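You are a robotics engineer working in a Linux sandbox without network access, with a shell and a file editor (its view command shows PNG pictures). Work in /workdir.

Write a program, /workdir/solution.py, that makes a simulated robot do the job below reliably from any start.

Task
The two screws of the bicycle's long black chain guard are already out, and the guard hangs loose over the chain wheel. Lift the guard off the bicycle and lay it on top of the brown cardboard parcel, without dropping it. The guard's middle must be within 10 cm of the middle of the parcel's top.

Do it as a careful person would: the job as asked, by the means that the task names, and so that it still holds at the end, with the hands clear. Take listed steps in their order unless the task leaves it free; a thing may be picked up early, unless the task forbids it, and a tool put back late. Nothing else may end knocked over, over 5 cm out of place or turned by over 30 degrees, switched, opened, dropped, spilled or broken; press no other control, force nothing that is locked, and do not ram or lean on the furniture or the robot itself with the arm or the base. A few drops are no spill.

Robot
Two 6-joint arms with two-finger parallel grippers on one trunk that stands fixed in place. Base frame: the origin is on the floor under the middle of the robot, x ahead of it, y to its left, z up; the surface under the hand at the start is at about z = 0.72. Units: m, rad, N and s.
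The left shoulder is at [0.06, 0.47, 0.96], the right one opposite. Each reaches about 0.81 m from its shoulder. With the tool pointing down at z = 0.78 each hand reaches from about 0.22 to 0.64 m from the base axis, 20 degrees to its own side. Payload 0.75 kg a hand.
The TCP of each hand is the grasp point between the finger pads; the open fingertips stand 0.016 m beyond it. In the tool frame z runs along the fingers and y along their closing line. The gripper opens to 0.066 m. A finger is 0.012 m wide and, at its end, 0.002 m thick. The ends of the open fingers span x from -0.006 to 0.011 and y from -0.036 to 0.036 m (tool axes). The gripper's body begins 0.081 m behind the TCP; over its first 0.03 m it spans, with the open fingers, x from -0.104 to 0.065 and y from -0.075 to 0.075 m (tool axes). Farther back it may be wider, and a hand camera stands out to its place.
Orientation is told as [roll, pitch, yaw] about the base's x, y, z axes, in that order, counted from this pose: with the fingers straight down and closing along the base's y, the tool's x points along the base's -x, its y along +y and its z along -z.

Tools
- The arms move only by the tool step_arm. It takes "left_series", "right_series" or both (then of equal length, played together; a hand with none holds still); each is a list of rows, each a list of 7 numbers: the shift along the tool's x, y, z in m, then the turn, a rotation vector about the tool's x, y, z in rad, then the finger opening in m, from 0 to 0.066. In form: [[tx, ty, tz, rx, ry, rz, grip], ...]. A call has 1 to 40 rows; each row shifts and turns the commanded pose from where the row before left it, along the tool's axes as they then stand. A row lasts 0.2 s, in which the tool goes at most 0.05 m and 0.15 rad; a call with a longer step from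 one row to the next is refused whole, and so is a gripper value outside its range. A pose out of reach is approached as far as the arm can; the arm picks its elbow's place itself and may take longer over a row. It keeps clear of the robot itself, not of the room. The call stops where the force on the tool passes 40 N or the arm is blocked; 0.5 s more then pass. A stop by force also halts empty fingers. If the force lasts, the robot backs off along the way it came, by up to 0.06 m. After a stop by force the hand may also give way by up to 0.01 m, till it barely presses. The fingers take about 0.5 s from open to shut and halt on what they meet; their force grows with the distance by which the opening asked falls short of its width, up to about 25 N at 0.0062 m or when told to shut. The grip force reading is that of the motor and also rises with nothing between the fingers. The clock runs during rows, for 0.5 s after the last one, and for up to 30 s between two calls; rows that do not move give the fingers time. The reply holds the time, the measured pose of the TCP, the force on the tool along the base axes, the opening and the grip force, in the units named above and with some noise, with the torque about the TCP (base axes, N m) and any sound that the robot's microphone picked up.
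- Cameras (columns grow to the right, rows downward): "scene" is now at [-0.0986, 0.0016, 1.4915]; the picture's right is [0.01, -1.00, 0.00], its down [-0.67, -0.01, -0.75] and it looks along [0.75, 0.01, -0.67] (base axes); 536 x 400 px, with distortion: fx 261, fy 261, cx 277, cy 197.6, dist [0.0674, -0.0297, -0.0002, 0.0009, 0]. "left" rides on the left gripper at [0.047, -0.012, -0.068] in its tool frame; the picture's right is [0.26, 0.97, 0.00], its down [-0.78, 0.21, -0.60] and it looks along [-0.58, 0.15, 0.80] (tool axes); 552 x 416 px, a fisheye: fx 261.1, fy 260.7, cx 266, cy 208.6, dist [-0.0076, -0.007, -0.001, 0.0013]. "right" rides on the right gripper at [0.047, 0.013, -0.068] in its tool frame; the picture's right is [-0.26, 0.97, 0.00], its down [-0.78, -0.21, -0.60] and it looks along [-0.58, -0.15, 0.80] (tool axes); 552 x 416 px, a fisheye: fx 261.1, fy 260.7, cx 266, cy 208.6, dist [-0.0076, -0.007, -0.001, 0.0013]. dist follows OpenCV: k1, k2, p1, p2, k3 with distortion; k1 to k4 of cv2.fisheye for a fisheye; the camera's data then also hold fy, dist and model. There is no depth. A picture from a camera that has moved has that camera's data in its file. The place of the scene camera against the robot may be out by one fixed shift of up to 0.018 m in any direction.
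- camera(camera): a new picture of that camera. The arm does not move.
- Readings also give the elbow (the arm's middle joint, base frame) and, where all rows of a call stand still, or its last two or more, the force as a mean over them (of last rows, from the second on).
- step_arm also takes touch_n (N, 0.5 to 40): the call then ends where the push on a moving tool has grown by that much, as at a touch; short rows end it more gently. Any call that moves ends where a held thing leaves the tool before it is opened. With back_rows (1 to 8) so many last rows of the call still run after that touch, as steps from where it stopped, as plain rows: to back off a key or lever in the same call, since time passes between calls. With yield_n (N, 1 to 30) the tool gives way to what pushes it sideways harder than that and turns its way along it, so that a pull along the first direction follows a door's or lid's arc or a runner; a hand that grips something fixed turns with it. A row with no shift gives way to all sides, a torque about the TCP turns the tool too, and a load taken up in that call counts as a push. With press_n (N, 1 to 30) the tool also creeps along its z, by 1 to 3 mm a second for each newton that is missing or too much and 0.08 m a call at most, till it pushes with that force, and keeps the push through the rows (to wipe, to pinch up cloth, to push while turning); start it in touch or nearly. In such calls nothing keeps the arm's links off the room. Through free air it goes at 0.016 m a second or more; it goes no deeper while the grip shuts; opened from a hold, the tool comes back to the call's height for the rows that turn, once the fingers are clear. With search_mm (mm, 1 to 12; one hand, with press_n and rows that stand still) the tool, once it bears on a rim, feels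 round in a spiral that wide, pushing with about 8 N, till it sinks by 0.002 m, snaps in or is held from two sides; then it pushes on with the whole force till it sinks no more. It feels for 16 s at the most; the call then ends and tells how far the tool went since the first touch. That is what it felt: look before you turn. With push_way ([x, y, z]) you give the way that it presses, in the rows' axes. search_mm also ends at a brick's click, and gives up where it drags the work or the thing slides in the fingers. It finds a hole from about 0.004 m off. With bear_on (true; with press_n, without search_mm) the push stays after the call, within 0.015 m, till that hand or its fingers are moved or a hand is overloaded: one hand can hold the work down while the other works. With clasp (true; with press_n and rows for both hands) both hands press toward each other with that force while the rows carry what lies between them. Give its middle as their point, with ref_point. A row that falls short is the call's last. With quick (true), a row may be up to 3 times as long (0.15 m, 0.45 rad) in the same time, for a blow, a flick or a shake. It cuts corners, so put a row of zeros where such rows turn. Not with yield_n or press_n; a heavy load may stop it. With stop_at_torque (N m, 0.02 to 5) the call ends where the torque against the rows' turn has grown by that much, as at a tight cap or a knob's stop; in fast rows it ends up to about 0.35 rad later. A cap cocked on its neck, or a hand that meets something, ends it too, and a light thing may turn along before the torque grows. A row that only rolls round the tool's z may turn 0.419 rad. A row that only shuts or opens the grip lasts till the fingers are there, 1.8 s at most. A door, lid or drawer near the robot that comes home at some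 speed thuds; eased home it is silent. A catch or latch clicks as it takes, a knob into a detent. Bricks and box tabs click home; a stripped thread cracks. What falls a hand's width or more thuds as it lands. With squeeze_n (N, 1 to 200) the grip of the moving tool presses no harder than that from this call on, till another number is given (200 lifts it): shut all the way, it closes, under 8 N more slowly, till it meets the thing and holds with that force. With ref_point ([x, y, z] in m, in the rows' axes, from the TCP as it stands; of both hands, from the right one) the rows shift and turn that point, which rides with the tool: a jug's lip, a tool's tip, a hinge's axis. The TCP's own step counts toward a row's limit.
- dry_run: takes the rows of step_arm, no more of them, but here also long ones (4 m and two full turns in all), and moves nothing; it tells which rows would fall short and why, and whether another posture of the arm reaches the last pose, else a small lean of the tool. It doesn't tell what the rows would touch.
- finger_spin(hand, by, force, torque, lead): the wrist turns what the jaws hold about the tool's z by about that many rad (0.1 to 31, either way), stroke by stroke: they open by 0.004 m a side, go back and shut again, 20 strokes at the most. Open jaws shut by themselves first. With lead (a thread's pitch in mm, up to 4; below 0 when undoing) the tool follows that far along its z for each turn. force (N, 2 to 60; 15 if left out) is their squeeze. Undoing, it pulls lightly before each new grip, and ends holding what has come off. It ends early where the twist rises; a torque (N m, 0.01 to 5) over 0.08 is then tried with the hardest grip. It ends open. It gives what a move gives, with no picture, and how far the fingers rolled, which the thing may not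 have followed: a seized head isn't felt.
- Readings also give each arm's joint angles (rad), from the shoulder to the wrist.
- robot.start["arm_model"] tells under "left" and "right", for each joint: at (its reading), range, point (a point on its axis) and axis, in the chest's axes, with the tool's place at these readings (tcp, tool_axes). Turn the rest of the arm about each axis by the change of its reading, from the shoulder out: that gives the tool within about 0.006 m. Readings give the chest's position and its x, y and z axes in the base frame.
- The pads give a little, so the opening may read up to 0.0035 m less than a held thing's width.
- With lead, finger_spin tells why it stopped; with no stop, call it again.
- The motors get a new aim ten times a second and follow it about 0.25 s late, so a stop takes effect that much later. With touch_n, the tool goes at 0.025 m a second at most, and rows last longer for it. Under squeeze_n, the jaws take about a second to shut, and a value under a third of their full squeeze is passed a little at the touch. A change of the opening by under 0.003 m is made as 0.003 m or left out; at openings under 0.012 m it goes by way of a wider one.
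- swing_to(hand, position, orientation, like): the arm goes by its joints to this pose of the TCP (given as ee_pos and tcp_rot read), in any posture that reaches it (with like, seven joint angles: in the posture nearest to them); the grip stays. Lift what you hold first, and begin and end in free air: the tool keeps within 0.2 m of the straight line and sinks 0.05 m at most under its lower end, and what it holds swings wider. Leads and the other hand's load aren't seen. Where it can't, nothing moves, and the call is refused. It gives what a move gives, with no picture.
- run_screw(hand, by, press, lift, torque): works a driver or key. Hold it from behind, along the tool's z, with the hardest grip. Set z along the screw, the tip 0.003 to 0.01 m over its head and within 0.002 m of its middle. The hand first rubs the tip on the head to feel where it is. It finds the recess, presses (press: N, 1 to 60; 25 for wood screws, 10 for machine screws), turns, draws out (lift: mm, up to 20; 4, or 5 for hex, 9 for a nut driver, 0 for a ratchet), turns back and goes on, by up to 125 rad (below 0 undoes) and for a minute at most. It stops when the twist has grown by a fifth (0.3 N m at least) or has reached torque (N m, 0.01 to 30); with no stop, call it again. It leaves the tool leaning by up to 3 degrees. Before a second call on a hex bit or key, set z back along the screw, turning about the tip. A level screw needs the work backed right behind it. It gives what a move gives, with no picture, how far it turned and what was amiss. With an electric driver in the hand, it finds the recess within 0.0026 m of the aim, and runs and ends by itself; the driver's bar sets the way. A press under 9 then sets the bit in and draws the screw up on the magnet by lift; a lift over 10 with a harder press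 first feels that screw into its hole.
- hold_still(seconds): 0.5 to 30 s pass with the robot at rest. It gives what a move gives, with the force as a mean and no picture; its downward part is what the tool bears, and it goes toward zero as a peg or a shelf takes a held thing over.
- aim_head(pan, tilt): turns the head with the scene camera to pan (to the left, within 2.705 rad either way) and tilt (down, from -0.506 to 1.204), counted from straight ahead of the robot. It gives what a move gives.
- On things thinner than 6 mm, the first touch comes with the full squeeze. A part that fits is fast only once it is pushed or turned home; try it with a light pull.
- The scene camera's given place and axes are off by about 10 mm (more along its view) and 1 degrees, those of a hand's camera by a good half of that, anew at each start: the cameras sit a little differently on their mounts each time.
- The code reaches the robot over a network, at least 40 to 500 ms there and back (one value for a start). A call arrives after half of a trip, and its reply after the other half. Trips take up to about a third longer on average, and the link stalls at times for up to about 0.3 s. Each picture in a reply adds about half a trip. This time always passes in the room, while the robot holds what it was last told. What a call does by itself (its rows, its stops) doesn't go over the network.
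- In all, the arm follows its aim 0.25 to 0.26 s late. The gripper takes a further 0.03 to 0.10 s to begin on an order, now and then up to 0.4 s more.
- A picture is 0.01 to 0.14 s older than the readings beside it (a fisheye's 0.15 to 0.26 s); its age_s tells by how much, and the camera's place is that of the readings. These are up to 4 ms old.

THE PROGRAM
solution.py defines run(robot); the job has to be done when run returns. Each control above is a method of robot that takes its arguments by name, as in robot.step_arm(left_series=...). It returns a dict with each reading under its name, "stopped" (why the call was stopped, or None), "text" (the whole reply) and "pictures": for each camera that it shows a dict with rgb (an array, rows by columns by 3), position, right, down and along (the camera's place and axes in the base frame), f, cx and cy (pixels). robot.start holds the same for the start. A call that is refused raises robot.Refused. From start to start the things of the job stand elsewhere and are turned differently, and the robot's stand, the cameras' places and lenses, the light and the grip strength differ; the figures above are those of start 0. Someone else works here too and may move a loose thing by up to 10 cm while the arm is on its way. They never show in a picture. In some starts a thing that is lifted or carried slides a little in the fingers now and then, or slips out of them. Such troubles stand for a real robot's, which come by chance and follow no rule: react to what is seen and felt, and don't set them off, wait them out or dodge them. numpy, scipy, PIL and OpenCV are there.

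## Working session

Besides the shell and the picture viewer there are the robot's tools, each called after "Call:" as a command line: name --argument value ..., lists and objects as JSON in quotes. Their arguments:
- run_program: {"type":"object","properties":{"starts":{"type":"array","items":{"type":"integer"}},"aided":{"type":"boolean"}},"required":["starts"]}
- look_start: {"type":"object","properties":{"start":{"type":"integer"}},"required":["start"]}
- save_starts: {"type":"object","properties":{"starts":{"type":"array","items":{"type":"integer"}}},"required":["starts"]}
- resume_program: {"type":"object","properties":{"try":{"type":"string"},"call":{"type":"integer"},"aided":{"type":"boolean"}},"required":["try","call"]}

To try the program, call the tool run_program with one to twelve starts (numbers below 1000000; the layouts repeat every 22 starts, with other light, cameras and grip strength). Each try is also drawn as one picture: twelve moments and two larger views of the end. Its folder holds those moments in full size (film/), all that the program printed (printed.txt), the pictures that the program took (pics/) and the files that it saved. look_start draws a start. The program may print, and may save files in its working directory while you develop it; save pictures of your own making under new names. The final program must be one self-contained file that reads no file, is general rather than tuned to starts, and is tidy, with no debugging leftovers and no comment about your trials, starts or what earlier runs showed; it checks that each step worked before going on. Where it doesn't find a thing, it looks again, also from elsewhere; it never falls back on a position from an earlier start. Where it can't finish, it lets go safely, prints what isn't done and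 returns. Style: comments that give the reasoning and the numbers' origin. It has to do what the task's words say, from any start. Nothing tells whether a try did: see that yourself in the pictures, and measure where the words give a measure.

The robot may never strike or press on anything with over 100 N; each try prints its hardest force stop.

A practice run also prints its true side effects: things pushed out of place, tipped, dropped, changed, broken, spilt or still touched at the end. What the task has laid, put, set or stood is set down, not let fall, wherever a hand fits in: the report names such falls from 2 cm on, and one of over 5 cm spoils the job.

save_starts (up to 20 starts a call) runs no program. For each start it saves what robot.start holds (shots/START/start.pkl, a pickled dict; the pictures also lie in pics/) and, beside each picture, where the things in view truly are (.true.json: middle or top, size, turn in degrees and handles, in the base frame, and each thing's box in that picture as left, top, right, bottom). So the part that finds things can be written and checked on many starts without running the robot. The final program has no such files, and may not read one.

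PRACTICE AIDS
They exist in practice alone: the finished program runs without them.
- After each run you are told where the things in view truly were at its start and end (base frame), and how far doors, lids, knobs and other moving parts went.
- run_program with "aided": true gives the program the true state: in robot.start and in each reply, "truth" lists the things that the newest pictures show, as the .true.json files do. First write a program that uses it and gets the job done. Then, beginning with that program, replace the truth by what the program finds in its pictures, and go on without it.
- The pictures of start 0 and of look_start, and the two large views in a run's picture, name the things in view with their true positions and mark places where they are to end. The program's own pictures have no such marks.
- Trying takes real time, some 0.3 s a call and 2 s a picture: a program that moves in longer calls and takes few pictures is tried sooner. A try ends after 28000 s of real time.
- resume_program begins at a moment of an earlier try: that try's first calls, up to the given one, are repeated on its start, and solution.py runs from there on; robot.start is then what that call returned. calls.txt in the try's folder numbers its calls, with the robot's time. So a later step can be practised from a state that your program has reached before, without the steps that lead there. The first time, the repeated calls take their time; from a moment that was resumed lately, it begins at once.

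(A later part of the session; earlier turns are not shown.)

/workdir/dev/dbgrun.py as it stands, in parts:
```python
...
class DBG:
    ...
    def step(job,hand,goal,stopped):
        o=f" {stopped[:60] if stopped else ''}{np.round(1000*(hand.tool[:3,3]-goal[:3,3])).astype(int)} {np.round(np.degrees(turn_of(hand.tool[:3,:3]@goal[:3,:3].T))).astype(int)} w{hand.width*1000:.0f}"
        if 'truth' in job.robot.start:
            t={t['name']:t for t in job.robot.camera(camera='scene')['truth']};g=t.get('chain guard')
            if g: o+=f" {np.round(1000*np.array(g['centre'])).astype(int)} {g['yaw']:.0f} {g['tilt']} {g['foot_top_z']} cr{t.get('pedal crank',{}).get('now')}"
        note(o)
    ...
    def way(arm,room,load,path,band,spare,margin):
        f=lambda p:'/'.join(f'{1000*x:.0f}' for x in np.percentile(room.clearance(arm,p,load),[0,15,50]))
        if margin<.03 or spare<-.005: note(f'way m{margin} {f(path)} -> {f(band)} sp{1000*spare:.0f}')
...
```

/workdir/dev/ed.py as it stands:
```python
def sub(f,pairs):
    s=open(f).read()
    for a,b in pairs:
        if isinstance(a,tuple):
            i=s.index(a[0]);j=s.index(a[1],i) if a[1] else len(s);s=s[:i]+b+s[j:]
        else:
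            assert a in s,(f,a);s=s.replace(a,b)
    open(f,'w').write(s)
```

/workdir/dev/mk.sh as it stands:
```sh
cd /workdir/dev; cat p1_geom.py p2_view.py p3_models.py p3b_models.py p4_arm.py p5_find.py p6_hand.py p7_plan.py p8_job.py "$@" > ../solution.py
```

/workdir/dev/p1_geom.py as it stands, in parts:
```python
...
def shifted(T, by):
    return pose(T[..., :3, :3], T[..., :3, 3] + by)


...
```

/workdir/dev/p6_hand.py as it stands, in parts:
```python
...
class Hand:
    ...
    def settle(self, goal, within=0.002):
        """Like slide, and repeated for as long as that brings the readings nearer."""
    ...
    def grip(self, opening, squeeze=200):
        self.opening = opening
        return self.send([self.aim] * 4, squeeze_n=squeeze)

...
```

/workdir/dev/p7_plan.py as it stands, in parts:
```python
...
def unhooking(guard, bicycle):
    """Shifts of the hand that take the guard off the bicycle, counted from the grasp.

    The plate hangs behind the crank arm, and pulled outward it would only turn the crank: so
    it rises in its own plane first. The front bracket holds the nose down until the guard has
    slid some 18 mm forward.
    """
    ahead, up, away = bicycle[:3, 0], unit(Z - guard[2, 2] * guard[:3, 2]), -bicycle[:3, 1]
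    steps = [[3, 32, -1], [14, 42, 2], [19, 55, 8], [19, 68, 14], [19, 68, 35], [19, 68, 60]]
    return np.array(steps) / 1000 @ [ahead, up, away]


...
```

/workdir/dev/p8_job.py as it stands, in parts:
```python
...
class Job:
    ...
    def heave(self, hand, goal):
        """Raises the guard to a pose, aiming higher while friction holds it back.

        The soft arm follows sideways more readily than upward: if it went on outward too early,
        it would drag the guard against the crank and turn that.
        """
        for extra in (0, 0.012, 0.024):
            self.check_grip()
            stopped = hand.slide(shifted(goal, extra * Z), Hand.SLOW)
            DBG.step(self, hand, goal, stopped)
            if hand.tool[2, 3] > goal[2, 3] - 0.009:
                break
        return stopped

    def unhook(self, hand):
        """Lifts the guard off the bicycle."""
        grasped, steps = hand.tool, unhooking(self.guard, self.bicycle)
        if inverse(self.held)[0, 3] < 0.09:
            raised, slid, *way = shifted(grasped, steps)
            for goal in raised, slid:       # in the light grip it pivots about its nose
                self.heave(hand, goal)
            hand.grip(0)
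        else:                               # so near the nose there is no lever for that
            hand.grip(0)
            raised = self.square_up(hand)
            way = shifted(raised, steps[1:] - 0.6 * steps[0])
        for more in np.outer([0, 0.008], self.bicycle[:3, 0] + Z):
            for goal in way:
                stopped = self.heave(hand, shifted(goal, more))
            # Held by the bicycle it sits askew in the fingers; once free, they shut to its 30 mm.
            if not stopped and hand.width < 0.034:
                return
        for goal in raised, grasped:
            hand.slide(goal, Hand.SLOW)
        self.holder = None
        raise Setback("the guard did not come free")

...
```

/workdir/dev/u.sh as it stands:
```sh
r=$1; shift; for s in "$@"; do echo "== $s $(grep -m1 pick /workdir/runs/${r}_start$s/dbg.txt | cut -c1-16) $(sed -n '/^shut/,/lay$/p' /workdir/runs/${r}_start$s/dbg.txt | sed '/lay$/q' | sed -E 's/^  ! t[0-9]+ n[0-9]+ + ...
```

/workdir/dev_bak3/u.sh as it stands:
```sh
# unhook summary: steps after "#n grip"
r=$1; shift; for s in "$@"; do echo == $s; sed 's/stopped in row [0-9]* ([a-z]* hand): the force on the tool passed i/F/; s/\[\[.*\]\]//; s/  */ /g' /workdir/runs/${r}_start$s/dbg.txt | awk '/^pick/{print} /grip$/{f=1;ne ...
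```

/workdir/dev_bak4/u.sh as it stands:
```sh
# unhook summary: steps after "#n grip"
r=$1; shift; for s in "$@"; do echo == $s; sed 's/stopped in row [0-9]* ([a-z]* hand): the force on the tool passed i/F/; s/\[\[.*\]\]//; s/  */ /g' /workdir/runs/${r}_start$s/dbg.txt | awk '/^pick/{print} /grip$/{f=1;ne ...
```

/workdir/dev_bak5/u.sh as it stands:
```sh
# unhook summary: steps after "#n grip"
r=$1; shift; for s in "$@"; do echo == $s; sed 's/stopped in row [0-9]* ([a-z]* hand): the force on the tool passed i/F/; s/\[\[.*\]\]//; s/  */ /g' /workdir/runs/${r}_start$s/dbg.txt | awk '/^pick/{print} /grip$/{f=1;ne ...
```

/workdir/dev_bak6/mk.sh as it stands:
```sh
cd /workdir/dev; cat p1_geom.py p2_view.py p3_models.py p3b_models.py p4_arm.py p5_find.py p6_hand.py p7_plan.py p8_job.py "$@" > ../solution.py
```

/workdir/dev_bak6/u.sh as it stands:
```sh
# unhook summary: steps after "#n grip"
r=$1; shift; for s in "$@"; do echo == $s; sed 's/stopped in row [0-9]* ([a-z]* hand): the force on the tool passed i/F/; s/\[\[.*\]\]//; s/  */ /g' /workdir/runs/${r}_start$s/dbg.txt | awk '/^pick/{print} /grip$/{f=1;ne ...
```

Call:
resume_program --try "runs/097_start614" --call 22 --aided true

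```text
start 614: the program ran to its end; ended at 58 s after 20 calls; force stops 2, the hardest at 40 N; side effects: chain guard is still touched; picture: runs/106_start614/film.png
truly, at the start (base frame, m): chain guard middle [0.705, 0.223, 1.022], turned -92.0 degrees; parcel middle [0.552, -0.071, 0.795], turned -156.0 degrees; stand catch middle [0.68, 0.631, 1.092], turned to -0.0 degrees (shut 0.0, open 90.0); rear guard bracket middle [0.699, 0.337, 1.11], turned to 0.0 degrees (shut 0.0, open 0.0); rear sprocket middle [0.715, 0.597, 1.112], turned to -2.3 degrees (shut 0.0, open 360.0); front wheel middle [0.722, -0.521, 1.063], turned to -0.6 degrees (shut 0.0, open 360.0); right pedal middle [0.612, 0.232, 0.942], turned to 0.0 degrees (shut 0.0, open 360.0)
truly, at the end (base frame, m): chain guard middle [0.655, 0.206, 1.078], turned -98.0 degrees; parcel middle [0.552, -0.071, 0.795], turned -156.0 degrees; pedal crank middle [0.748, 0.097, 1.058], turned to -1.5 degrees (shut 0.0, open 360.0); rear brake stirrup middle [0.759, 0.242, 1.053], slid to -0.0 (shut 0.0, open 0.004); right pedal middle [0.612, 0.231, 0.941], turned to 0.0 degrees (shut 0.0, open 360.0); long brake rod middle [0.738, -0.085, 1.269], slid to -0.0 (shut -0.001, open 0.005); bicycle middle [0.761, 0.324, 1.34], turned -90.0 degrees; left pedal middle [0.911, -0.037, 1.176], turned to 0.0 degrees (shut 0.0, open 360.0); rear sprocket middle [0.714, 0.597, 1.112], turned to -3.7 degrees (shut 0.0, open 360.0); front wheel middle [0.721, -0.521, 1.062], turned to -0.6 degrees (shut 0.0, open 360.0); rear wheel middle [0.761, 0.597, 1.112], turned to 0.0 degrees (shut 0.0, open 360.0)
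truly, parts that move: stand catch turns from 0 (shut) to 90 (open) degrees: -0 at the start, -0 to -0 on the way, -0 at the end; rear guard bracket turns from 0 (shut) to 0 (open) degrees: 0 at the start, 0 to 0 on the way, -0 at the end; rear sprocket turns from 0 (shut) to 360 (open) degrees: -2.3 at the start, -3.7 to -2.3 on the way, -3.7 at the end; front wheel turns from 0 (shut) to 360 (open) degrees: -0.6 at the start, -0.6 to -0.6 on the way, -0.6 at the end; right pedal turns from 0 (shut) to 360 (open) degrees: 0 at the start, 0 to 0 on the way, 0 at the end; rear brake stirrup slides from 0 (shut) to 4 (open) mm: -0 at the start, -0 to -0 on the way, -0 at the end; pedal crank turns from 0 (shut) to 360 (open) degrees: -1 at the start, -1.5 to -1 on the way, -1.5 at the end; left pedal turns from 0 (shut) to 360 (open) degrees: 0 at the start, 0 to 0 on the way, 0 at the end
```

Call:
resume_program --try "runs/097_start619" --call 20 --aided true

```text
start 619: the program ran to its end; ended at 60 s after 17 calls; force stops 0; side effects: chain guard is still touched; picture: runs/107_start619/film.png
truly, at the start (base frame, m): chain guard middle [0.705, 0.223, 1.022], turned -92.0 degrees; parcel middle [0.534, -0.097, 0.795], turned 102.0 degrees; stand catch middle [0.68, 0.631, 1.092], turned to -0.0 degrees (shut 0.0, open 90.0); rear guard bracket middle [0.699, 0.337, 1.11], turned to 0.0 degrees (shut 0.0, open 0.0); front wheel middle [0.722, -0.521, 1.063], turned to -0.6 degrees (shut 0.0, open 360.0); rear sprocket middle [0.715, 0.597, 1.112], turned to -2.3 degrees (shut 0.0, open 360.0); right pedal middle [0.612, 0.232, 0.942], turned to 0.0 degrees (shut 0.0, open 360.0)
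truly, at the end (base frame, m): chain guard middle [0.656, 0.212, 1.072], turned -93.0 degrees; parcel middle [0.534, -0.097, 0.795], turned 102.0 degrees; pedal crank middle [0.749, 0.097, 1.058], turned to -1.6 degrees (shut 0.0, open 360.0); rear brake stirrup middle [0.759, 0.242, 1.053], slid to -0.0 (shut 0.0, open 0.004); front guard bracket middle [0.708, 0.0, 1.087], turned to 0.0 degrees (shut 0.0, open 0.0); right pedal middle [0.612, 0.23, 0.941], turned to 0.0 degrees (shut 0.0, open 360.0); long brake rod middle [0.739, -0.085, 1.269], slid to -0.0 (shut -0.001, open 0.005); bicycle middle [0.762, 0.324, 1.34], turned -90.0 degrees; left pedal middle [0.911, -0.036, 1.176], turned to 0.0 degrees (shut 0.0, open 360.0); front wheel middle [0.722, -0.521, 1.062], turned to -0.6 degrees (shut 0.0, open 360.0); rear sprocket middle [0.715, 0.597, 1.113], turned to -3.9 degrees (shut 0.0, open 360.0); rear wheel middle [0.762, 0.597, 1.112], turned to 0.0 degrees (shut 0.0, open 360.0)
truly, parts that move: stand catch turns from 0 (shut) to 90 (open) degrees: -0 at the start, -0 to -0 on the way, -0 at the end; rear guard bracket turns from 0 (shut) to 0 (open) degrees: 0 at the start, 0 to 0 on the way, -0 at the end; front wheel turns from 0 (shut) to 360 (open) degrees: -0.6 at the start, -0.6 to -0.6 on the way, -0.6 at the end; rear sprocket turns from 0 (shut) to 360 (open) degrees: -2.3 at the start, -3.9 to -2.3 on the way, -3.9 at the end; right pedal turns from 0 (shut) to 360 (open) degrees: 0 at the start, 0 to 0 on the way, 0 at the end; rear brake stirrup slides from 0 (shut) to 4 (open) mm: -0 at the start, -0 to -0 on the way, -0 at the end; pedal crank turns from 0 (shut) to 360 (open) degrees: -1 at the start, -1.6 to -1 on the way, -1.6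 at the end; left pedal turns from 0 (shut) to 360 (open) degrees: 0 at the start, 0 to 0 on the way, 0 at the end
```

```bash
cd /workdir/dev; for r in 106_start614 107_start619; do echo $r; cut -c1-200 ../runs/$r/dbg.txt; done
```

```text
106_start614
#1 grip
[10, 30, -1]+0 tool 4,-4,10 nose 0,-0,-0 mid 0,0,-0 tt -2,1,-1 turn -0,-0,-0 f -6,-7,-13 w41.0 cr-1.5
[10, 30, -1]+12 tool 14,-9,29 nose 8,-2,2 mid 7,-5,15 tt -1,0,-0 turn 5,-2,-4 f -4,-10,-18 w38.6 cr-1.5
  ! t44 n4  e65 p[ 675  175 1105] q[0.36, 0.57, 0.96, 0.57, 0.61, -1.51] f[ -1   9 -10]
[24, 42, 0]+0 tool 15,-10,30 nose 8,-1,2 mid 7,-5,15 tt -1,1,-1 turn 7,-2,-4 f -9,-1,-10 w37.7 cr-1.5
  ! t46 n6 row 4  F e62 p[ 671  170 1112] q[0.36, 0.57, 0.93, 0.55, 0.64, -1.46] f[-7  3  2]
  ! t48 n8 row 7  F e17 p[ 670  170 1112] q[0.36, 0.57, 0.93, 0.54, 0.65, -1.45] f[-6  3  0]
[24, 42, 0]+12 tool 20,-14,37 nose 12,-8,14 mid 12,-10,21 tt -2,1,-1 turn 8,-3,-2 f -3,-6,-0 w37.0 cr-1.5
[25, 55, 6]+0 tool 20,-18,37 nose 13,-11,13 mid 12,-14,20 tt -1,1,-1 turn 12,-4,-1 f 3,19,0 w35.8 cr-1.5
[25, 55, 6]+12 tool 32,-24,60 nose 21,-5,64 mid 27,-20,35 tt -1,0,1 turn 29,0,8 f -1,-2,-12 w30.0 cr-1.5
[22, 68, 14]+0 tool 26,-32,63 nose 16,-11,66 mid 21,-27,39 tt 0,-0,-0 turn 30,-0,8 f 12,30,4 w30.0 cr-1.5
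[19, 68, 60]+0 tool 19,-82,66 nose 8,-64,69 mid 13,-77,42 tt 0,-0,0 turn 29,-1,8 f 9,24,1 w30.0 cr-1.5
107_start619
#1 grip
[10, 30, -1]+0 tool 5,-3,8 nose -0,1,0 mid -0,1,0 tt -2,1,-1 turn 0,-0,-0 f -6,-4,-13 w42.5 cr-1.6
[10, 30, -1]+12 tool 18,-8,31 nose 9,0,4 mid 8,-2,17 tt -1,-0,-0 turn 3,-1,-4 f -1,-2,-13 w39.8 cr-1.6
  ! t48 n4  e60 p[ 680  173 1105] q[0.32, 0.61, 0.92, 0.76, 0.64, -1.59] f[ 9  6 -7]
[24, 42, 0]+0 tool 18,-8,32 nose 9,-2,5 mid 9,-3,18 tt -1,0,-0 turn 3,-2,-4 f -6,9,-7 w39.0 cr-1.6
  ! t51 n6  e70 p[ 678  166 1117] q[0.34, 0.61, 0.89, 0.73, 0.65, -1.54] f[-14   9 -21]
[24, 42, 0]+12 tool 25,-10,44 nose 16,-5,21 mid 15,-4,27 tt -1,1,-0 turn 2,-2,-2 f -9,-15,-21 w39.4 cr-1.6
[25, 55, 6]+0 tool 33,-21,73 nose 23,5,64 mid 27,-12,46 tt 2,-1,1 turn 24,1,5 f 9,31,2 w32.0 cr-1.6
[22, 68, 14]+0 tool 25,-33,71 nose 16,-5,60 mid 19,-24,44 tt 1,-0,1 turn 23,1,4 f 10,28,1 w32.0 cr-1.6
[19, 68, 60]+0 tool 20,-77,69 nose 9,-49,56 mid 12,-68,41 tt 0,0,0 turn 22,1,3 f 8,24,2 w31.6 cr-1.6
```

```bash
cd /workdir/dev; cat > /tmp/e.py <<'E'
from ed import sub
sub('p8_job.py',[("for extra in (0, 0.012, 0.024):","for extra in 0, 0.012:"),
("""            raised, slid, *way = shifted(grasped, steps)
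            for goal in raised, slid:       # in the light grip it pivots about its nose
                self.heave(hand, goal)
            hand.grip(0)
""","""            way = shifted(grasped, steps)
            raised = way[0]
            stopped = hand.settle(raised, 0.008)      # in the light grip it pivots about its nose
            DBG.step(self, hand, raised, stopped)
            hand.grip(0)
""")])
sub('p7_plan.py',[("[14, 42, 2]","[16, 42, 2]")])
E
PYTHONPATH=. python3 /tmp/e.py; sh mk.sh dbgrun.py
```

```text
(no output)
```

Call:
run_program --starts '[614,619,625,600,636]'

```text
start 614: the program ran to its end; ended at 152 s after 78 calls; force stops 2, the hardest at 40 N; side effects: none; picture: runs/108_start614/film.png
truly, at the start (base frame, m): chain guard middle [0.705, 0.223, 1.022], turned -92.0 degrees; parcel middle [0.552, -0.071, 0.795], turned -156.0 degrees; stand catch middle [0.68, 0.631, 1.092], turned to -0.0 degrees (shut 0.0, open 90.0); rear guard bracket middle [0.699, 0.337, 1.11], turned to 0.0 degrees (shut 0.0, open 0.0); rear sprocket middle [0.715, 0.597, 1.112], turned to -2.3 degrees (shut 0.0, open 360.0); front wheel middle [0.722, -0.521, 1.063], turned to -0.6 degrees (shut 0.0, open 360.0); right pedal middle [0.612, 0.232, 0.942], turned to 0.0 degrees (shut 0.0, open 360.0)
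truly, at the end (base frame, m): chain guard middle [0.566, -0.06, 0.885], turned 156.0 degrees; parcel middle [0.552, -0.071, 0.795], turned -156.0 degrees; stand catch middle [0.68, 0.631, 1.092], turned to -0.0 degrees (shut 0.0, open 90.0); rear guard bracket middle [0.699, 0.337, 1.11], turned to -0.0 degrees (shut 0.0, open 0.0); front wheel middle [0.721, -0.521, 1.062], turned to -0.6 degrees (shut 0.0, open 360.0); rear sprocket middle [0.715, 0.597, 1.112], turned to -11.0 degrees (shut 0.0, open 360.0)
truly, parts that move: stand catch turns from 0 (shut) to 90 (open) degrees: -0 at the start, -0 to -0 on the way, -0 at the end; rear guard bracket turns from 0 (shut) to 0 (open) degrees: 0 at the start, 0 to 0 on the way, -0 at the end; rear sprocket turns from 0 (shut) to 360 (open) degrees: -2.3 at the start, -11 to -2.3 on the way, -11 at the end; front wheel turns from 0 (shut) to 360 (open) degrees: -0.6 at the start, -0.6 to -0.6 on the way, -0.6 at the end; right pedal turns from 0 (shut) to 360 (open) degrees: 0 at the start, 0 to 0 on the way, 0 at the end; rear brake stirrup slides from 0 (shut) to 4 (open) mm: -0 at the start, -0 to -0 on the way, -0 at the end; rear wheel turns from 0 (shut) to 360 (open) degrees: 0 at the start, 0 to 0 on the way, 0 at the end; pedal crank turns from 0 (shut) to 360 (open) degrees: -1 at the start, -4.6 to -1 on the way, -4.6 at the end
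The guard lies on the parcel.

start 619: the program ran to its end; ended at 170 s after 77 calls; force stops 1, the hardest at 40 N; side effects: none; picture: runs/108_start619/film.png
truly, at the start (base frame, m): chain guard middle [0.705, 0.223, 1.022], turned -92.0 degrees; parcel middle [0.534, -0.097, 0.795], turned 102.0 degrees; stand catch middle [0.68, 0.631, 1.092], turned to -0.0 degrees (shut 0.0, open 90.0); rear guard bracket middle [0.699, 0.337, 1.11], turned to 0.0 degrees (shut 0.0, open 0.0); front wheel middle [0.722, -0.521, 1.063], turned to -0.6 degrees (shut 0.0, open 360.0); rear sprocket middle [0.715, 0.597, 1.112], turned to -2.3 degrees (shut 0.0, open 360.0); right pedal middle [0.612, 0.232, 0.942], turned to 0.0 degrees (shut 0.0, open 360.0)
truly, at the end (base frame, m): chain guard middle [0.563, -0.103, 0.885], turned 129.0 degrees; parcel middle [0.534, -0.097, 0.795], turned 102.0 degrees; stand catch middle [0.68, 0.631, 1.092], turned to -0.0 degrees (shut 0.0, open 90.0); rear guard bracket middle [0.699, 0.337, 1.11], turned to -0.0 degrees (shut 0.0, open 0.0); front wheel middle [0.722, -0.521, 1.062], turned to -0.6 degrees (shut 0.0, open 360.0); rear sprocket middle [0.715, 0.597, 1.112], turned to -3.9 degrees (shut 0.0, open 360.0)
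truly, parts that move: stand catch turns from 0 (shut) to 90 (open) degrees: -0 at the start, -0 to -0 on the way, -0 at the end; rear guard bracket turns from 0 (shut) to 0 (open) degrees: 0 at the start, 0 to 0 on the way, -0 at the end; front wheel turns from 0 (shut) to 360 (open) degrees: -0.6 at the start, -0.6 to -0.6 on the way, -0.6 at the end; rear sprocket turns from 0 (shut) to 360 (open) degrees: -2.3 at the start, -4 to -2.3 on the way, -3.9 at the end; right pedal turns from 0 (shut) to 360 (open) degrees: 0 at the start, 0 to 0 on the way, 0 at the end; rear brake stirrup slides from 0 (shut) to 4 (open) mm: -0 at the start, -0 to -0 on the way, -0 at the end; rear wheel turns from 0 (shut) to 360 (open) degrees: 0 at the start, 0 to 0 on the way, 0 at the end; pedal crank turns from 0 (shut) to 360 (open) degrees: -1 at the start, -1.7 to -1 on the way, -1.6 at the end
The guard lies on the parcel.

start 625: the program ran to its end; ended at 152 s after 77 calls; force stops 0; side effects: none; picture: runs/108_start625/film.png
truly, at the start (base frame, m): chain guard middle [0.705, 0.223, 1.022], turned -92.0 degrees; parcel middle [0.556, -0.077, 0.795], turned -148.0 degrees; stand catch middle [0.68, 0.631, 1.092], turned to -0.0 degrees (shut 0.0, open 90.0); rear guard bracket middle [0.699, 0.337, 1.11], turned to 0.0 degrees (shut 0.0, open 0.0); front wheel middle [0.722, -0.521, 1.063], turned to -0.6 degrees (shut 0.0, open 360.0); rear sprocket middle [0.715, 0.597, 1.112], turned to -2.3 degrees (shut 0.0, open 360.0); right pedal middle [0.612, 0.232, 0.942], turned to 0.0 degrees (shut 0.0, open 360.0)
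truly, at the end (base frame, m): chain guard middle [0.575, -0.069, 0.885], turned 165.0 degrees; parcel middle [0.556, -0.077, 0.795], turned -148.0 degrees; stand catch middle [0.68, 0.631, 1.092], turned to -0.0 degrees (shut 0.0, open 90.0); rear guard bracket middle [0.699, 0.337, 1.11], turned to -0.0 degrees (shut 0.0, open 0.0); front wheel middle [0.722, -0.521, 1.062], turned to -0.6 degrees (shut 0.0, open 360.0); rear sprocket middle [0.715, 0.597, 1.112], turned to -4.0 degrees (shut 0.0, open 360.0)
truly, parts that move: stand catch turns from 0 (shut) to 90 (open) degrees: -0 at the start, -0 to -0 on the way, -0 at the end; rear guard bracket turns from 0 (shut) to 0 (open) degrees: 0 at the start, 0 to 0 on the way, -0 at the end; front wheel turns from 0 (shut) to 360 (open) degrees: -0.6 at the start, -0.6 to -0.6 on the way, -0.6 at the end; rear sprocket turns from 0 (shut) to 360 (open) degrees: -2.3 at the start, -4.2 to -2.3 on the way, -4 at the end; right pedal turns from 0 (shut) to 360 (open) degrees: 0 at the start, 0 to 0 on the way, 0 at the end; rear brake stirrup slides from 0 (shut) to 4 (open) mm: -0 at the start, -0 to -0 on the way, -0 at the end; rear wheel turns from 0 (shut) to 360 (open) degrees: 0 at the start, 0 to 0 on the way, 0 at the end; pedal crank turns from 0 (shut) to 360 (open) degrees: -1 at the start, -1.7 to -1 on the way, -1.7 at the end
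The guard lies on the parcel.

start 600: the program ran to its end; ended at 110 s after 50 calls; force stops 0; side effects: none; picture: runs/108_start600/film.png
truly, at the start (base frame, m): chain guard middle [0.655, 0.273, 1.022], turned -92.0 degrees; parcel middle [0.466, -0.122, 0.795], turned -155.0 degrees; rear guard bracket middle [0.649, 0.387, 1.11], turned to 0.0 degrees (shut 0.0, open 0.0); front wheel middle [0.672, -0.471, 1.063], turned to -0.6 degrees (shut 0.0, open 360.0); right pedal middle [0.562, 0.282, 0.942], turned to 0.0 degrees (shut 0.0, open 360.0); stand catch middle [0.63, 0.681, 1.092], turned to -0.0 degrees (shut 0.0, open 90.0); rear sprocket middle [0.665, 0.647, 1.112], turned to -2.3 degrees (shut 0.0, open 360.0); flat screwdriver middle [0.456, -0.524, 0.731], turned -30.0 degrees; rear wheel middle [0.712, 0.647, 1.112], turned to 0.0 degrees (shut 0.0, open 360.0)
truly, at the end (base frame, m): chain guard middle [0.484, -0.127, 0.885], turned -140.0 degrees; parcel middle [0.466, -0.122, 0.795], turned -155.0 degrees; rear guard bracket middle [0.649, 0.387, 1.11], turned to -0.0 degrees (shut 0.0, open 0.0); front wheel middle [0.672, -0.471, 1.062], turned to -0.6 degrees (shut 0.0, open 360.0); right pedal middle [0.562, 0.281, 0.941], turned to 0.0 degrees (shut 0.0, open 360.0); flat screwdriver middle [0.456, -0.524, 0.731], turned -30.0 degrees
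truly, parts that move: rear guard bracket turns from 0 (shut) to 0 (open) degrees: 0 at the start, 0 to 0 on the way, -0 at the end; front wheel turns from 0 (shut) to 360 (open) degrees: -0.6 at the start, -0.6 to -0.6 on the way, -0.6 at the end; right pedal turns from 0 (shut) to 360 (open) degrees: 0 at the start, 0 to 0 on the way, 0 at the end; stand catch turns from 0 (shut) to 90 (open) degrees: -0 at the start, -0 to -0 on the way, -0 at the end; rear sprocket turns from 0 (shut) to 360 (open) degrees: -2.3 at the start, -3.6 to -2.3 on the way, -3.6 at the end; rear wheel turns from 0 (shut) to 360 (open) degrees: 0 at the start, 0 to 0 on the way, 0 at the end; rear brake stirrup slides from 0 (shut) to 4 (open) mm: -0 at the start, -0 to -0 on the way, -0 at the end; pedal crank turns from 0 (shut) to 360 (open) degrees: -1 at the start, -1.5 to -1 on the way, -1.5 at the end
The guard lies on the parcel.

start 636: the program ran to its end; ended at 166 s after 79 calls; force stops 2, the hardest at 40 N; side effects: none; picture: runs/108_start636/film.png
truly, at the start (base frame, m): chain guard middle [0.705, 0.223, 1.022], turned -92.0 degrees; parcel middle [0.552, -0.071, 0.795], turned -156.0 degrees; stand catch middle [0.68, 0.631, 1.092], turned to -0.0 degrees (shut 0.0, open 90.0); rear guard bracket middle [0.699, 0.337, 1.11], turned to 0.0 degrees (shut 0.0, open 0.0); rear sprocket middle [0.715, 0.597, 1.112], turned to -2.3 degrees (shut 0.0, open 360.0); front wheel middle [0.722, -0.521, 1.063], turned to -0.6 degrees (shut 0.0, open 360.0); right pedal middle [0.612, 0.232, 0.942], turned to 0.0 degrees (shut 0.0, open 360.0)
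truly, at the end (base frame, m): chain guard middle [0.564, -0.065, 0.885], turned 155.0 degrees; parcel middle [0.552, -0.071, 0.795], turned -156.0 degrees; stand catch middle [0.68, 0.631, 1.092], turned to -0.0 degrees (shut 0.0, open 90.0); rear guard bracket middle [0.7, 0.337, 1.11], turned to -0.0 degrees (shut 0.0, open 0.0); front wheel middle [0.722, -0.521, 1.062], turned to -0.6 degrees (shut 0.0, open 360.0); rear sprocket middle [0.715, 0.597, 1.113], turned to -4.8 degrees (shut 0.0, open 360.0)
truly, parts that move: stand catch turns from 0 (shut) to 90 (open) degrees: -0 at the start, -0 to -0 on the way, -0 at the end; rear guard bracket turns from 0 (shut) to 0 (open) degrees: 0 at the start, 0 to 0 on the way, -0 at the end; rear sprocket turns from 0 (shut) to 360 (open) degrees: -2.3 at the start, -4.8 to -2.3 on the way, -4.8 at the end; front wheel turns from 0 (shut) to 360 (open) degrees: -0.6 at the start, -0.6 to -0.6 on the way, -0.6 at the end; right pedal turns from 0 (shut) to 360 (open) degrees: 0 at the start, 0 to 0 on the way, 0 at the end; rear brake stirrup slides from 0 (shut) to 4 (open) mm: -0 at the start, -0 to -0 on the way, -0 at the end; pedal crank turns from 0 (shut) to 360 (open) degrees: -1 at the start, -2 to -1 on the way, -2 at the end; rear wheel turns from 0 (shut) to 360 (open) degrees: 0 at the start, 0 to 0 on the way, 0 at the end
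The guard lies on the parcel.
```

```bash
cd /workdir/dev; sh u.sh 108 614 619 625 600 636
```

```text
== 614 pick left E 73 [ shut 0.0444 F [ 5 3 -22]w40 [ 4 3 -21]w39 [-1 -4 -5]w36 F [ 4 8 -16]w36 [-1 -4 3]w36 [ 3 -4 -5]w36 [-3 -2 6]w30 [-1 1 3]w30 [ 0 -1 2]w30 #35 lay 
== 619 pick left E 74 [ shut 0.046 [ 3 2 -22]w41 [ 3 1 -19]w40 [ 0 -6 -6]w39 [ 6 7 -16]w39 [ 4 2 -9]w39 F [ 6 5 -21]w36 [-3 -8 7]w31 [ 0 -1 0]w31 [-1 1 2]w31 [-1 0 1]w31 #36 lay 
== 625 pick left E 73 [ shut 0.0456 [-1 -4 -6]w39 [-1 -4 -6]w39 [ 2 5 -10]w39 [-5 -6 36]w31 [-1 0 12]w31 [0 0 3]w31 [-1 1 1]w31 [-1 0 2]w31 #33 lay 
== 600 pick left E 44 [ shut 0.0412 [-1 -4 -5]w36 [-2 -4 -5]w36 [ 0 3 -5]w35 [ 1 1 22]w30 [0 0 5]w30 [-1 0 3]w30 [-1 1 1]w30 #28 lay 
== 636 pick left E 74 [ shut 0.0459 [ 5 3 -23]w42 [ 4 3 -21]w41 [ 2 -1 -10]w39 F [ 6 11 -18]w38 [ 3 6 -10]w38 F [ 9 9 -22]w36 [ -5 -10 8]w30 [ 0 -2 3]w30 [0 1 1]w30 [-1 0 2]w30 #36 lay 
```

```bash
cd /workdir; rm -rf dev_bak7; cp -r dev dev_bak7; grep -l "left the hand" runs/*/printed.txt | while read f; do d=$(dirname $f); echo "$d: $(tail -1 $f | cut -c1-60) | $(grep -c Setback $f)"; done
```

```text
runs/040_start290: Not done: the guard was not seen lying on the parcel. | 4
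runs/068_start500: Not done: the guard was not seen lying on the parcel. | 4
runs/090_start27: Not done: the guard was not seen lying on the parcel. | 6
runs/090_start5: Not done: the guard was not seen lying on the parcel. | 6
runs/100_start625: Not done: the guard was not seen lying on the parcel. | 6
```

```bash
cd /workdir/dev; cat p5_find.py p3_models.py p3b_models.py
```

```text
# ---------------------------------------------------------------- finding things

def standing(xs, ys, yaws, T=np.eye(4)):
    """All poses that T takes when it is turned about the vertical and shifted over a grid."""
    x, y, yaw = (grid.ravel() for grid in np.meshgrid(xs, ys, yaws))
    return pose(about(Z, yaw), np.column_stack([x, y, 0 * x])) @ T


def upright(T, height):
    """T set level at this height."""
    return pose(turn(np.arctan2(T[1, 0], T[0, 0]) * Z), [*T[:2, 3], height])


def leaders(poses, merits, count, apart):
    """The best poses, leaving out those within `apart` (m) of a better one."""
    marks, merits, best = apply(poses, np.array([[-0.2, 0, 0], [0.2, 0, 0]])), merits.copy(), []
    for _ in range(count):
        i = merits.argmax()
        best.append(poses[i])
        merits[np.linalg.norm(marks - marks[i], axis=-1).max(1) < apart] = -np.inf
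    return best


def sampled(view, chart, poses, points):
    """Mean of a chart over a model's points, for each of many poses."""
    return np.concatenate([chart[view.cell(view.project(apply(part, points)))].mean(1)
                           for part in np.array_split(poses, len(poses) // 4000 + 1)])


def dark_streaks(view, width):
    """1 where the picture is much darker than its surroundings within `width` px."""
    disc = cv2.getStructuringElement(cv2.MORPH_ELLIPSE, (width, width))
    around = cv2.morphologyEx(view.grey, cv2.MORPH_CLOSE, disc)
    return np.clip(3 * (1 - view.grey / (around + 0.05)) - 0.9, 0, 1) * (view.grey < 0.45)


def find_bicycle(view, last=None):
    """The bicycle's pose, from its dark tubes and tyres; `last` unless another fits far better."""
    still = 0 if last is None else align(view, BICYCLE, last, [0.005] * 3 + [0.01] * 3, Bicycle.CRANK, (3, 2), 400)[1]
    if still > 0.55:
        return last
    streaks = dark_streaks(view, 27)
    chart = np.where(view.usable, cv2.GaussianBlur(streaks, (0, 0), 5), 0.15)
    poses = standing(np.arange(0.3, 1.1, 0.04), np.arange(-0.9, 0.9, 0.03), np.radians(np.arange(-170, -9, 4)))
    # The guard's side has to face the robot; seen end on, the bicycle would fit any one streak.
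    poses = poses[(unit(poses[:, :2, 3] - view.eye[:2]) * poses[:, :2, 1]).sum(1) > 0.3]
    fits = [align(view, BICYCLE, T, [0.03, 0.03, 0.012, 0.015, 0.015, 0.05], Bicycle.CRANK, swarm=1200)
            for T in leaders(poses, sampled(view, chart, poses, BICYCLE.spine), 4, 0.08)]
    T, support = max(fits, key=lambda fit: fit[1])
    if support < max(0.42, 1.4 * still):
        return last
    # It stands level; a tilt in the fit is the camera's, so only the crank's place is kept.
    return upright(pose(T[:3, :3], apply(T, Bicycle.CRANK)), 0)


def find_parcel(view):
    """The pose of the parcel's top: the box that covers most cardboard and least counter."""
    count, _, boxes, middles = cv2.connectedComponentsWithStats((view.cardboard > 0.5).astype(np.uint8))
    worth = (view.cardboard - (1 - view.cardboard) * np.clip((view.grey - 0.4) * 5, 0, 1)) * view.usable
    worth = np.ascontiguousarray(worth[::2, ::2], np.float32)

    def cover(corners):
        mask = np.zeros(worth.shape, np.uint8)
        cv2.fillConvexPoly(mask, cv2.convexHull(np.int32(np.clip(corners, -999, 999) * 4)), 1, shift=3)
        return cv2.mean(worth, mask)[0] * cv2.countNonZero(mask)

    best, most = None, 0
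    for blob in 1 + np.argsort(-boxes[1:, 4])[:2]:
        ray = view.rays(middles[blob])[0]
        if ray[2] > -0.2:
            continue
        x, y, _ = view.eye + ray * (TABLE + 0.7 * Parcel.HEIGHT - view.eye[2]) / ray[2]
        near = np.arange(-0.1, 0.101, 0.02)
        poses = standing(x + near, y + near, np.radians(np.arange(0, 180, 12)),
                         pose(position=(TABLE + Parcel.HEIGHT) * Z))
        merits = [cover(corners) for corners in view.project(apply(poses, PARCEL.corners))]
        if max(merits) > most:
            best, most = poses[np.argmax(merits)], max(merits)
    if best is None:
        return None
    T, support = align(view, PARCEL, best, [0.015, 0.015, 0.005, 0.015, 0.015, 0.1], swarm=1000)
    return upright(T, TABLE + Parcel.HEIGHT) if support > 0.45 else None


def known_dark(view, bicycle, before=None):
    """1 where the bicycle is, or where an earlier picture already showed something dark."""
    known = np.zeros(view.grey.shape, np.uint8)
    for u, v in view.project(BICYCLE.balls(bicycle)[:, :3]):
        cv2.circle(known, (int(u), int(v)), 5, 1, -1)
    if before is None:
        return known
    # The head only turns between pictures, so any likely distance maps one onto the other.
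    rays = view.rays(np.indices(known.shape)[::-1].reshape(2, -1).T)
    cells = before.cell(before.project(view.eye + 0.85 * rays))
    dark = cv2.dilate(dark_streaks(before, 45) * (1 - before.cardboard), np.ones((5, 5))) > 0.3
    return np.where(before.usable[cells], dark[cells], known.ravel()).reshape(known.shape)


def find_crank(view, bicycle, last):
    """The crank's angle: where a dark arm and pedal show that the frame does not account for."""
    chart = cv2.GaussianBlur(dark_streaks(view, 27), (0, 0), 2)
    chart[(known_dark(view, bicycle) > 0) | (view.usable == 0)] = 0.3
    turns = np.radians(np.arange(-90, 91, 3))
    merits = [sum(sampled(view, chart, bicycle[None], along(corners, 0.01)[0][-10:])[0]
                  for corners, _ in BICYCLE.crank(last + by)) for by in turns]
    return last + turns[np.argmax(merits - 0.15 * np.abs(turns))]


def find_guard(view, bicycle, parcel, last, before):
    """The guard on the bicycle, about where it last was, or lying anywhere: (score, pose).

    The score adds darkness and edges, up to 1 each; other things get some 1.2 at best.
    """
    T, support = align(view, LIT_GUARD, bicycle @ Bicycle.HANGING, [0.012] * 3 + [0.04, 0.03, 0.03], swarm=1200)
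    if support > 0.62:
        return 2, T
    # Its glossy hollow side looks grey, so off the cardboard a little darkness is enough.
    dark = cv2.GaussianBlur(np.minimum(dark_streaks(view, 45) * (3 - 2 * view.cardboard), 1), (0, 0), 1.5)
    known = known_dark(view, bicycle, before)
    inside = np.where(view.usable, np.where(known, 0.4 * dark, dark), 0.3)
    outside = dark * view.usable * (1 - known)
    fringe = np.vstack([GUARD.sheet[::12, 0] + 0.02 * GUARD.sheet[::12, 2] * [1, 1, 0],
                        GUARD.bend[::12, 0] + 0.025 * GUARD.bend[::12, 2]])
    fringe = fringe[[cv2.pointPolygonTest(GUARD.plate, tuple(p[:2]), True) < -0.01 for p in fringe]]

    def merit(poses):
        """Dark within the outline and none just outside it; and not in or behind the parcel."""
        sight = apply(poses, GUARD.inside[::8])[:, :, None]
        sight = sight + np.arange(0, 0.3, 0.05)[:, None] * unit(view.eye - sight)
        hidden = (box_gap(sight, *PARCEL.box(parcel)) < -0.025).any(2).mean(1)
        return sampled(view, inside, poses, GUARD.inside[::2]) - 0.7 * sampled(view, outside, poses, fringe) - hidden

    # Height, and (roll, pitch): face up, face down or on its flange on the counter; leaning on
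    # something; or on the parcel, where face up it rests like a roof.
    rests = ((0.02, [(0, 0), (180, 0), (-90, 0)]), (0.09, product((0, 180), (-25, 0, 25))),
             (Parcel.HEIGHT + 0.012, [(20, 0), (180, 0)]))
    spots, starts = standing(np.arange(0.16, 1, 0.015), np.arange(-0.9, 0.9, 0.015), [0]), []
    for height, attitudes in rests:
        places = shifted(spots, (TABLE + height) * Z)
        places = places[np.argsort(-sampled(view, inside, places, 0.01 * np.eye(3)))[:300]]
        for attitude in attitudes:
            tilted = pose(Rotation.from_euler("xy", attitude, degrees=True).as_matrix()) @ pose(position=-Guard.WEIGHT)
            poses = (places[:, None] @ standing([0], [0], np.radians(np.arange(0, 360, 5)), tilted)).reshape(-1, 4, 4)
            poses = poses[np.argsort(-sampled(view, inside, poses, GUARD.inside[::4]))[:2000]]
            starts += leaders(poses, merit(poses), 2, 0.1)
    starts = np.array(starts)
    starts = list(starts[np.argsort(-merit(starts))[:12]]) + ([] if last is None else [last])
    fits = [align(view, GUARD, T, [0.012] * 3 + [0.2, 0.1, 0.06], swarm=1000) for T in starts]
    scores = merit(np.array([T for T, _ in fits])) + [support for _, support in fits]
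    return scores.max(), fits[scores.argmax()][0]

# ---------------------------------------------------------------- shapes

class Fingers:
    """The fingertips' outline as the hand camera sees it, in the tool frame."""

    def __init__(self, opening):
        self.opening = opening

    def side(self, sign, points):
        return (np.asarray(points) + [0, self.opening / 2, 0]) * [1, sign, 1]

    def edges(self, eye):
        # Measured in hand-camera pictures: the back of a finger, its end, the edge of its pad.
        lines = (([[0.0085, 0.0022, 0.0174], [0.0162, 0.0177, -0.02]], X + Y),
                 ([[0.0085, 0, 0.0174], [-0.001, 0, 0.0174]], Z),
                 ([[-0.001, 0, 0.0174], [-0.0214, 0.0054, -0.04]], -X - Y))
        return np.concatenate([edge_strip(self.side(s, line), out * [1, s, 1], 0.001)
                               for s in (1, -1) for line, out in lines])

    def hulls(self):
        """Point sets whose hulls cover the fingers: a wedge and a root for each."""
        wedge = [[0.0085, 0, 0.0174], [-0.001, 0, 0.0174], [0.0085, 0.0022, 0.0174],
                 [0.018, 0.002, -0.026], [0.018, 0.021, -0.026], [-0.017, 0.004, -0.026]]
        root = [[x, y, z] for x in (-0.028, 0.025) for y in (0.007, 0.029) for z in (-0.06, -0.1)]
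        root = wedge[3:] + root + [[0.025, y, -0.035] for y in (0.007, 0.029)]
        return [self.side(s, part) for s in (1, -1) for part in (wedge, root)]

    def misfit(self, view, poses):
        """Fingers are dark and the counter is bright, which tells their outline from inner edges."""
        points, _, out = np.moveaxis(self.edges(None)[::3], 1, 0)
        return view.bright(apply(poses, points - 0.001 * out)) - view.bright(apply(poses, points + 0.001 * out))


class Guard:
    """The chain guard: a flat plate shaped like a hockey stick, with a flange along its top.

    Its frame lies in the middle of its 0.498 x 0.111 x 0.031 m box: x to the curved nose,
    y to the flange, z out of the lettered face. The outline was measured in close pictures.
    """

    FACE, RIM, TOP, ROUND = 0.0155, -0.0145, 0.0555, 0.005
    WEIGHT = np.array([0.025, 0.026, 0.01])     # the centroid of plate and flange
    BACK = np.array([[-0.249, 0.044], [-0.248, 0.05], [-0.2424, 0.0555], [0.138, 0.0555]]
                    + [[0.138 + 0.111 * np.sin(a), -0.0555 + 0.111 * np.cos(a)]
                       for a in np.radians(np.arange(10, 91, 10))])
    BELLY = np.array([[0.249, -0.0555], [0.2166, -0.0555], [0.2056, -0.035], [0.19, -0.018],
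                      [0.166, -0.0016], [0.145, 0.005], [0.124, 0.006], [0.108, -0.003],
                      [0.094, -0.0204], [0, -0.01], [-0.1, 0.0053], [-0.18, 0.023],
                      [-0.243, 0.0373], [-0.249, 0.044]])

    LOGO = np.array([0.084, 0.0215, FACE])      # a gold hexagon, 22 x 16 mm, beside the lettering

    def __init__(self, lit=False, dark=True):
        """`lit`: it hangs upright, so the glossy flange is much brighter than the face.

        `dark`: it looks black, which it does not at the glancing view of the hand that holds it.
        """
        self.lit, self.dark = lit, dark

        def left_of(points, ahead):
            return np.cross(Z, ahead)

        def at(line, z):
            return np.column_stack([line, np.full(len(line), z)])

        self.bend = edge_strip(at(self.BACK, self.FACE - self.ROUND), left_of, 0.002)
        self.bend[:, 0] -= self.ROUND * self.bend[:, 2]         # the axis of the rounded corner
        self.sheet = np.concatenate([
            edge_strip(at(self.BACK, self.RIM), -Z, 0.002),
            edge_strip(at(self.BELLY, self.FACE), left_of, 0.002)] + [
            edge_strip([[*end, self.RIM], [*end, self.FACE - self.ROUND]], -Y, 0.002)
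            for end in self.BACK[[0, -1]]])
        sixths = np.radians(np.arange(0, 361, 60))
        hexagon = self.LOGO[:2] + np.column_stack([0.011 * np.cos(sixths), 0.009 * np.sin(sixths)])
        self.print = np.concatenate([edge_strip(at(line, self.FACE), left_of, 0.001) for line in (
            hexagon, [[0.066, 0.029], [-0.006, 0.029]], [[0.007, 0.0135], [0.054, 0.0135]])])
        self.plate = np.vstack([self.BACK, self.BELLY]).astype(np.float32)
        spine = self.bend[5::12]
        self.inside = np.vstack([spine[:, 0] - 0.004 * spine[:, 2] + self.ROUND * Z,
                                 spine[4:, 0] - 0.024 * spine[4:, 2] + self.ROUND * Z])
        self.body = np.vstack([self.sheet[::5, 0], self.bend[::5, 0], self.inside])

    def balls(self, T):
        """Rows (x, y, z, radius) that cover the guard at T."""
        points = apply(T, self.body[::3])
        return np.column_stack([points, np.full(len(points), 0.005)])

    def covered(self, points, eye):
        """Which points the guard's own plate or flange hides from the eye."""
        sight = unit(eye - points)
        run = (self.FACE - points[:, 2]) / sight[:, 2]
        hidden = np.array([r > 0.004 and cv2.pointPolygonTest(self.plate, tuple(p), False) > 0
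                           for r, p in zip(run, points[:, :2] + run[:, None] * sight[:, :2])])
        legs, gap = np.diff(self.BACK, axis=0), self.BACK[:-1] - points[:, None, :2]
        cross = sight[:, :1] * legs[:, 1] - sight[:, 1:2] * legs[:, 0] + 1e-12
        run = (gap[..., 0] * legs[:, 1] - gap[..., 1] * legs[:, 0]) / cross
        share = (gap[..., 0] * sight[:, 1:2] - gap[..., 1] * sight[:, :1]) / cross
        depth = points[:, 2:] + run * sight[:, 2:]
        return hidden | ((run > 0.004) & (share >= 0) & (share <= 1)
                         & (depth > self.RIM) & (depth < self.FACE - self.ROUND)).any(1)

    def edges(self, eye):
        """The edges in sight; the rounded corner counts where it is the silhouette, or lit."""
        centre, ahead, out = np.moveaxis(self.bend, 1, 0)
        sight = eye - centre
        graze = unit(np.cross(ahead, sight))
        graze *= np.sign((graze * (out + Z)).sum(1, keepdims=True))
        flange, face = (sight * out).sum(1) > self.ROUND, eye[2] > self.FACE
        edges = [self.sheet, np.stack([centre + self.ROUND * graze, ahead, graze], 1)[flange != face]]
        for i in np.flatnonzero(np.diff(flange[10:])) + 10:     # where the flange curves out of sight
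            top = centre[i] + self.ROUND * out[i]
            edges.append(edge_strip([top, [*top[:2], self.RIM]], out[i], 0.002))
        if self.lit and face:
            edges.append(np.stack([centre + self.ROUND * unit(out + Z), ahead, out - Z], 1)[flange])
        if self.lit and unit(eye - self.LOGO)[2] > 0.2:
            edges.append(self.print)
        edges = np.concatenate(edges)
        return edges[~self.covered(edges[:, 0], eye)]

    def misfit(self, view, poses):
        cost = view.bright(apply(poses, self.inside)) * self.dark
        if self.lit and unit(apply(inverse(poses[0]), view.eye) - self.LOGO)[2] > 0.2:
            cost -= 0.2 * view.gold[view.cell(view.project(apply(poses, self.LOGO)))]
        return cost



def arc(centre, axis, radius, first=0, last=360):
    """Corners of an upright ring; angles in degrees, counted upward from the forward side."""
    ahead = unit(np.cross(axis, Z))
    angles = np.radians(np.linspace(first, last, round((last - first) / 10) + 1))[:, None]
    return centre + radius * (np.cos(angles) * ahead + np.sin(angles) * np.cross(ahead, unit(axis)))


class Bicycle:
    """The bicycle on its stand as tubes (corners, radius), measured in rectified pictures.

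    Its frame lies on the floor under the crank axle: x forward, y to the rider's left, z up.
    """

    REAR, CRANK, FRONT = np.array([[-0.5, 0, 1.112], [0, 0, 1.058], [0.618, -0.04, 1.063]])
    STEERED = [0.61, 0.75, 0.27]                # the front axle
    # Unscrewed, the guard drops onto the crank's boss: tail 25 degrees down, top leaning out.
    HANGING = pose(axes([0.094, -0.957, -0.276], [-0.409, -0.289, 0.866]), [-0.126, -0.057, 1.022])
    PEDAL = np.radians(221)                     # where the crank then points: back and down
    PLAIN = [(arc(REAR, Y, 0.327, 195, 345), 0.022),            # rear tyre
             (arc(REAR, Y, 0.338, 0, 180), 0.033),              # and with its mudguard
             (arc(FRONT, STEERED, 0.327, 170, 390), 0.021),     # front tyre
             ([[-0.04, 0, 1.16], [-0.24, 0, 1.68]], 0.015),     # seat tube
             ([[0.09, 0, 1.145], [0.39, 0, 1.43]], 0.015),      # down tube
             ([[-0.48, -0.055, 1.14], [-0.22, -0.02, 1.55]], 0.009)]    # seat stay
    OTHER = [(arc(FRONT, STEERED, 0.34, 30, 170), 0.033),       # front mudguard
             ([[0.09, 0, 1.145], CRANK, [-0.04, 0, 1.16]], 0.018),
             ([[0.618, -0.04, 1.063], [0.52, -0.03, 1.17], [0.42, 0, 1.39]], 0.055),    # fork
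             ([[0.42, 0, 1.39], [0.28, 0, 1.72]], 0.035),       # head tube
             ([[0.33, 0, 1.6], [-0.22, 0, 1.62]], 0.016),       # top tube
             ([[0.28, 0, 1.72], [0.17, -0.16, 1.7], [0, -0.07, 1.63]], 0.04),   # handlebar
             ([[-0.87, -0.06, 1.52], [-0.27, -0.06, 1.52]], 0.02),      # rack
             ([[-0.6, -0.07, 1.52], [-0.5, -0.07, 1.112]], 0.01),
             ([[-0.5, -0.085, 1.11], [-0.5, 0.085, 1.11]], 0.04),       # rear hub
             ([[-0.51, -0.08, 1.1], [-0.54, -0.08, 1.09]], 0.018),      # the stand's catch
             ([[-0.5, -0.073, 1.11], [-0.463, -0.133, 0.73], [-0.463, 0.133, 0.73]], 0.012),   # stand
             ([[0, -0.025, 1.058], [-0.15, -0.032, 1.078], [-0.5, -0.055, 1.112]], 0.011),
             ([[-0.24, -0.04, 1.1], [-0.24, -0.078, 1.115]], 0.009),    # the guard's rear bracket
             ([[0, -0.047, 1.154], [-0.5, -0.047, 1.15]], 0.006),       # chain
             ([[0, -0.047, 0.96], [-0.5, -0.047, 1.07]], 0.006),
             (arc(CRANK - 0.047 * Y, Y, 0.096), 0.006),                 # chain wheel
             (arc(CRANK - 0.047 * Y, Y, 0.05), 0.006),
             ([[0, -0.08, 1.058], CRANK], 0.018),
             (arc(REAR, Y, 0.23), 0.02), (arc(REAR, Y, 0.13), 0.03),    # spokes
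             (arc(FRONT, STEERED, 0.23), 0.02), (arc(FRONT, STEERED, 0.13), 0.03)]

    def __init__(self):
        self.tubes = [(*along(corners, 0.004), radius) for corners, radius in self.PLAIN]
        self.spine = np.vstack([points[::8] for points, _, _ in self.tubes])

    def edges(self, eye):
        """Both silhouettes of the tubes that stand out plainly."""
        strips = []
        for points, ahead, radius in self.tubes:
            out = unit(np.cross(ahead, eye - points))
            strips += [np.stack([points + s * radius * out, ahead, s * out], 1) for s in (1, -1)]
        return np.concatenate(strips)

    def misfit(self, view, poses):
        return view.bright(apply(poses, self.spine))

    def crank(self, angle):
        """The right crank, 0.178 m long, and its pedal, which hangs level."""
        end = self.CRANK + 0.178 * np.array([np.cos(angle), 0, np.sin(angle)])
        return [([self.CRANK - 0.085 * Y, end - 0.09 * Y], 0.009),
                (end + [[-0.023, -0.12, 0], [-0.023, -0.19, 0], [0.023, -0.19, 0], [0.023, -0.12, 0]], 0.018)]

    def balls(self, T, crank=None):
        """Rows (x, y, z, radius) that cover the bicycle standing at T."""
        tubes = self.PLAIN + self.OTHER + ([] if crank is None else self.crank(crank))
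        parts = [(along(corners, 0.006)[0], radius) for corners, radius in tubes]
        return np.vstack([np.column_stack([apply(T, p), np.full(len(p), r)]) for p, r in parts])


class Parcel:
    """The cardboard box, 0.30 x 0.22 x 0.15 m, about the middle of its top."""

    HALF, HEIGHT = np.array([0.15, 0.11]), 0.15

    def __init__(self):
        ring = np.array([[1, 1], [-1, 1], [-1, -1], [1, -1]]) * self.HALF
        self.top = np.column_stack([ring, np.zeros(4)])
        self.corners = np.vstack([self.top, self.top - self.HEIGHT * Z])

    def box(self, T):
        return shifted(T, -self.HEIGHT / 2 * T[:3, 2]), np.r_[self.HALF, self.HEIGHT / 2]

    def edges(self, eye):
        """The top's four edges, and the foot and outer uprights of the sides in sight."""
        ends = list(zip(self.top, np.roll(self.top, -1, 0)))
        normals = [unit(a + b) for a, b in ends]
        seen = [(eye - a) @ n > 0 for (a, _), n in zip(ends, normals)]
        down, strips = -self.HEIGHT * Z, []
        for i, ((a, b), normal) in enumerate(zip(ends, normals)):
            strips.append(edge_strip([a, b], Z if seen[i] else normal, 0.003))
            if seen[i]:
                strips.append(edge_strip([a + down, b + down], -Z, 0.003))
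                strips += [edge_strip([c, c + down], unit(c - d), 0.003) for c, d, hidden in
                           ((a, b, not seen[i - 1]), (b, a, not seen[(i + 1) % 4])) if hidden]
        return np.concatenate(strips)

    def misfit(self, view, poses):
        """Cardboard has to lie just inside the top's edges, and none well outside the box."""
        inner = along(np.vstack([self.top, self.top[:1]]) * 0.88, 0.04)[0]
        cells = view.cell(view.project(apply(poses, inner)))
        return 0.5 * ((1 - view.cardboard[cells]) * view.usable[cells]).mean(-1)


GUARD, LIT_GUARD = Guard(), Guard(lit=True)
HELD_GUARD, SHINY_GUARD = Guard(dark=False), Guard(lit=True, dark=False)
BICYCLE, PARCEL = Bicycle(), Parcel()
```

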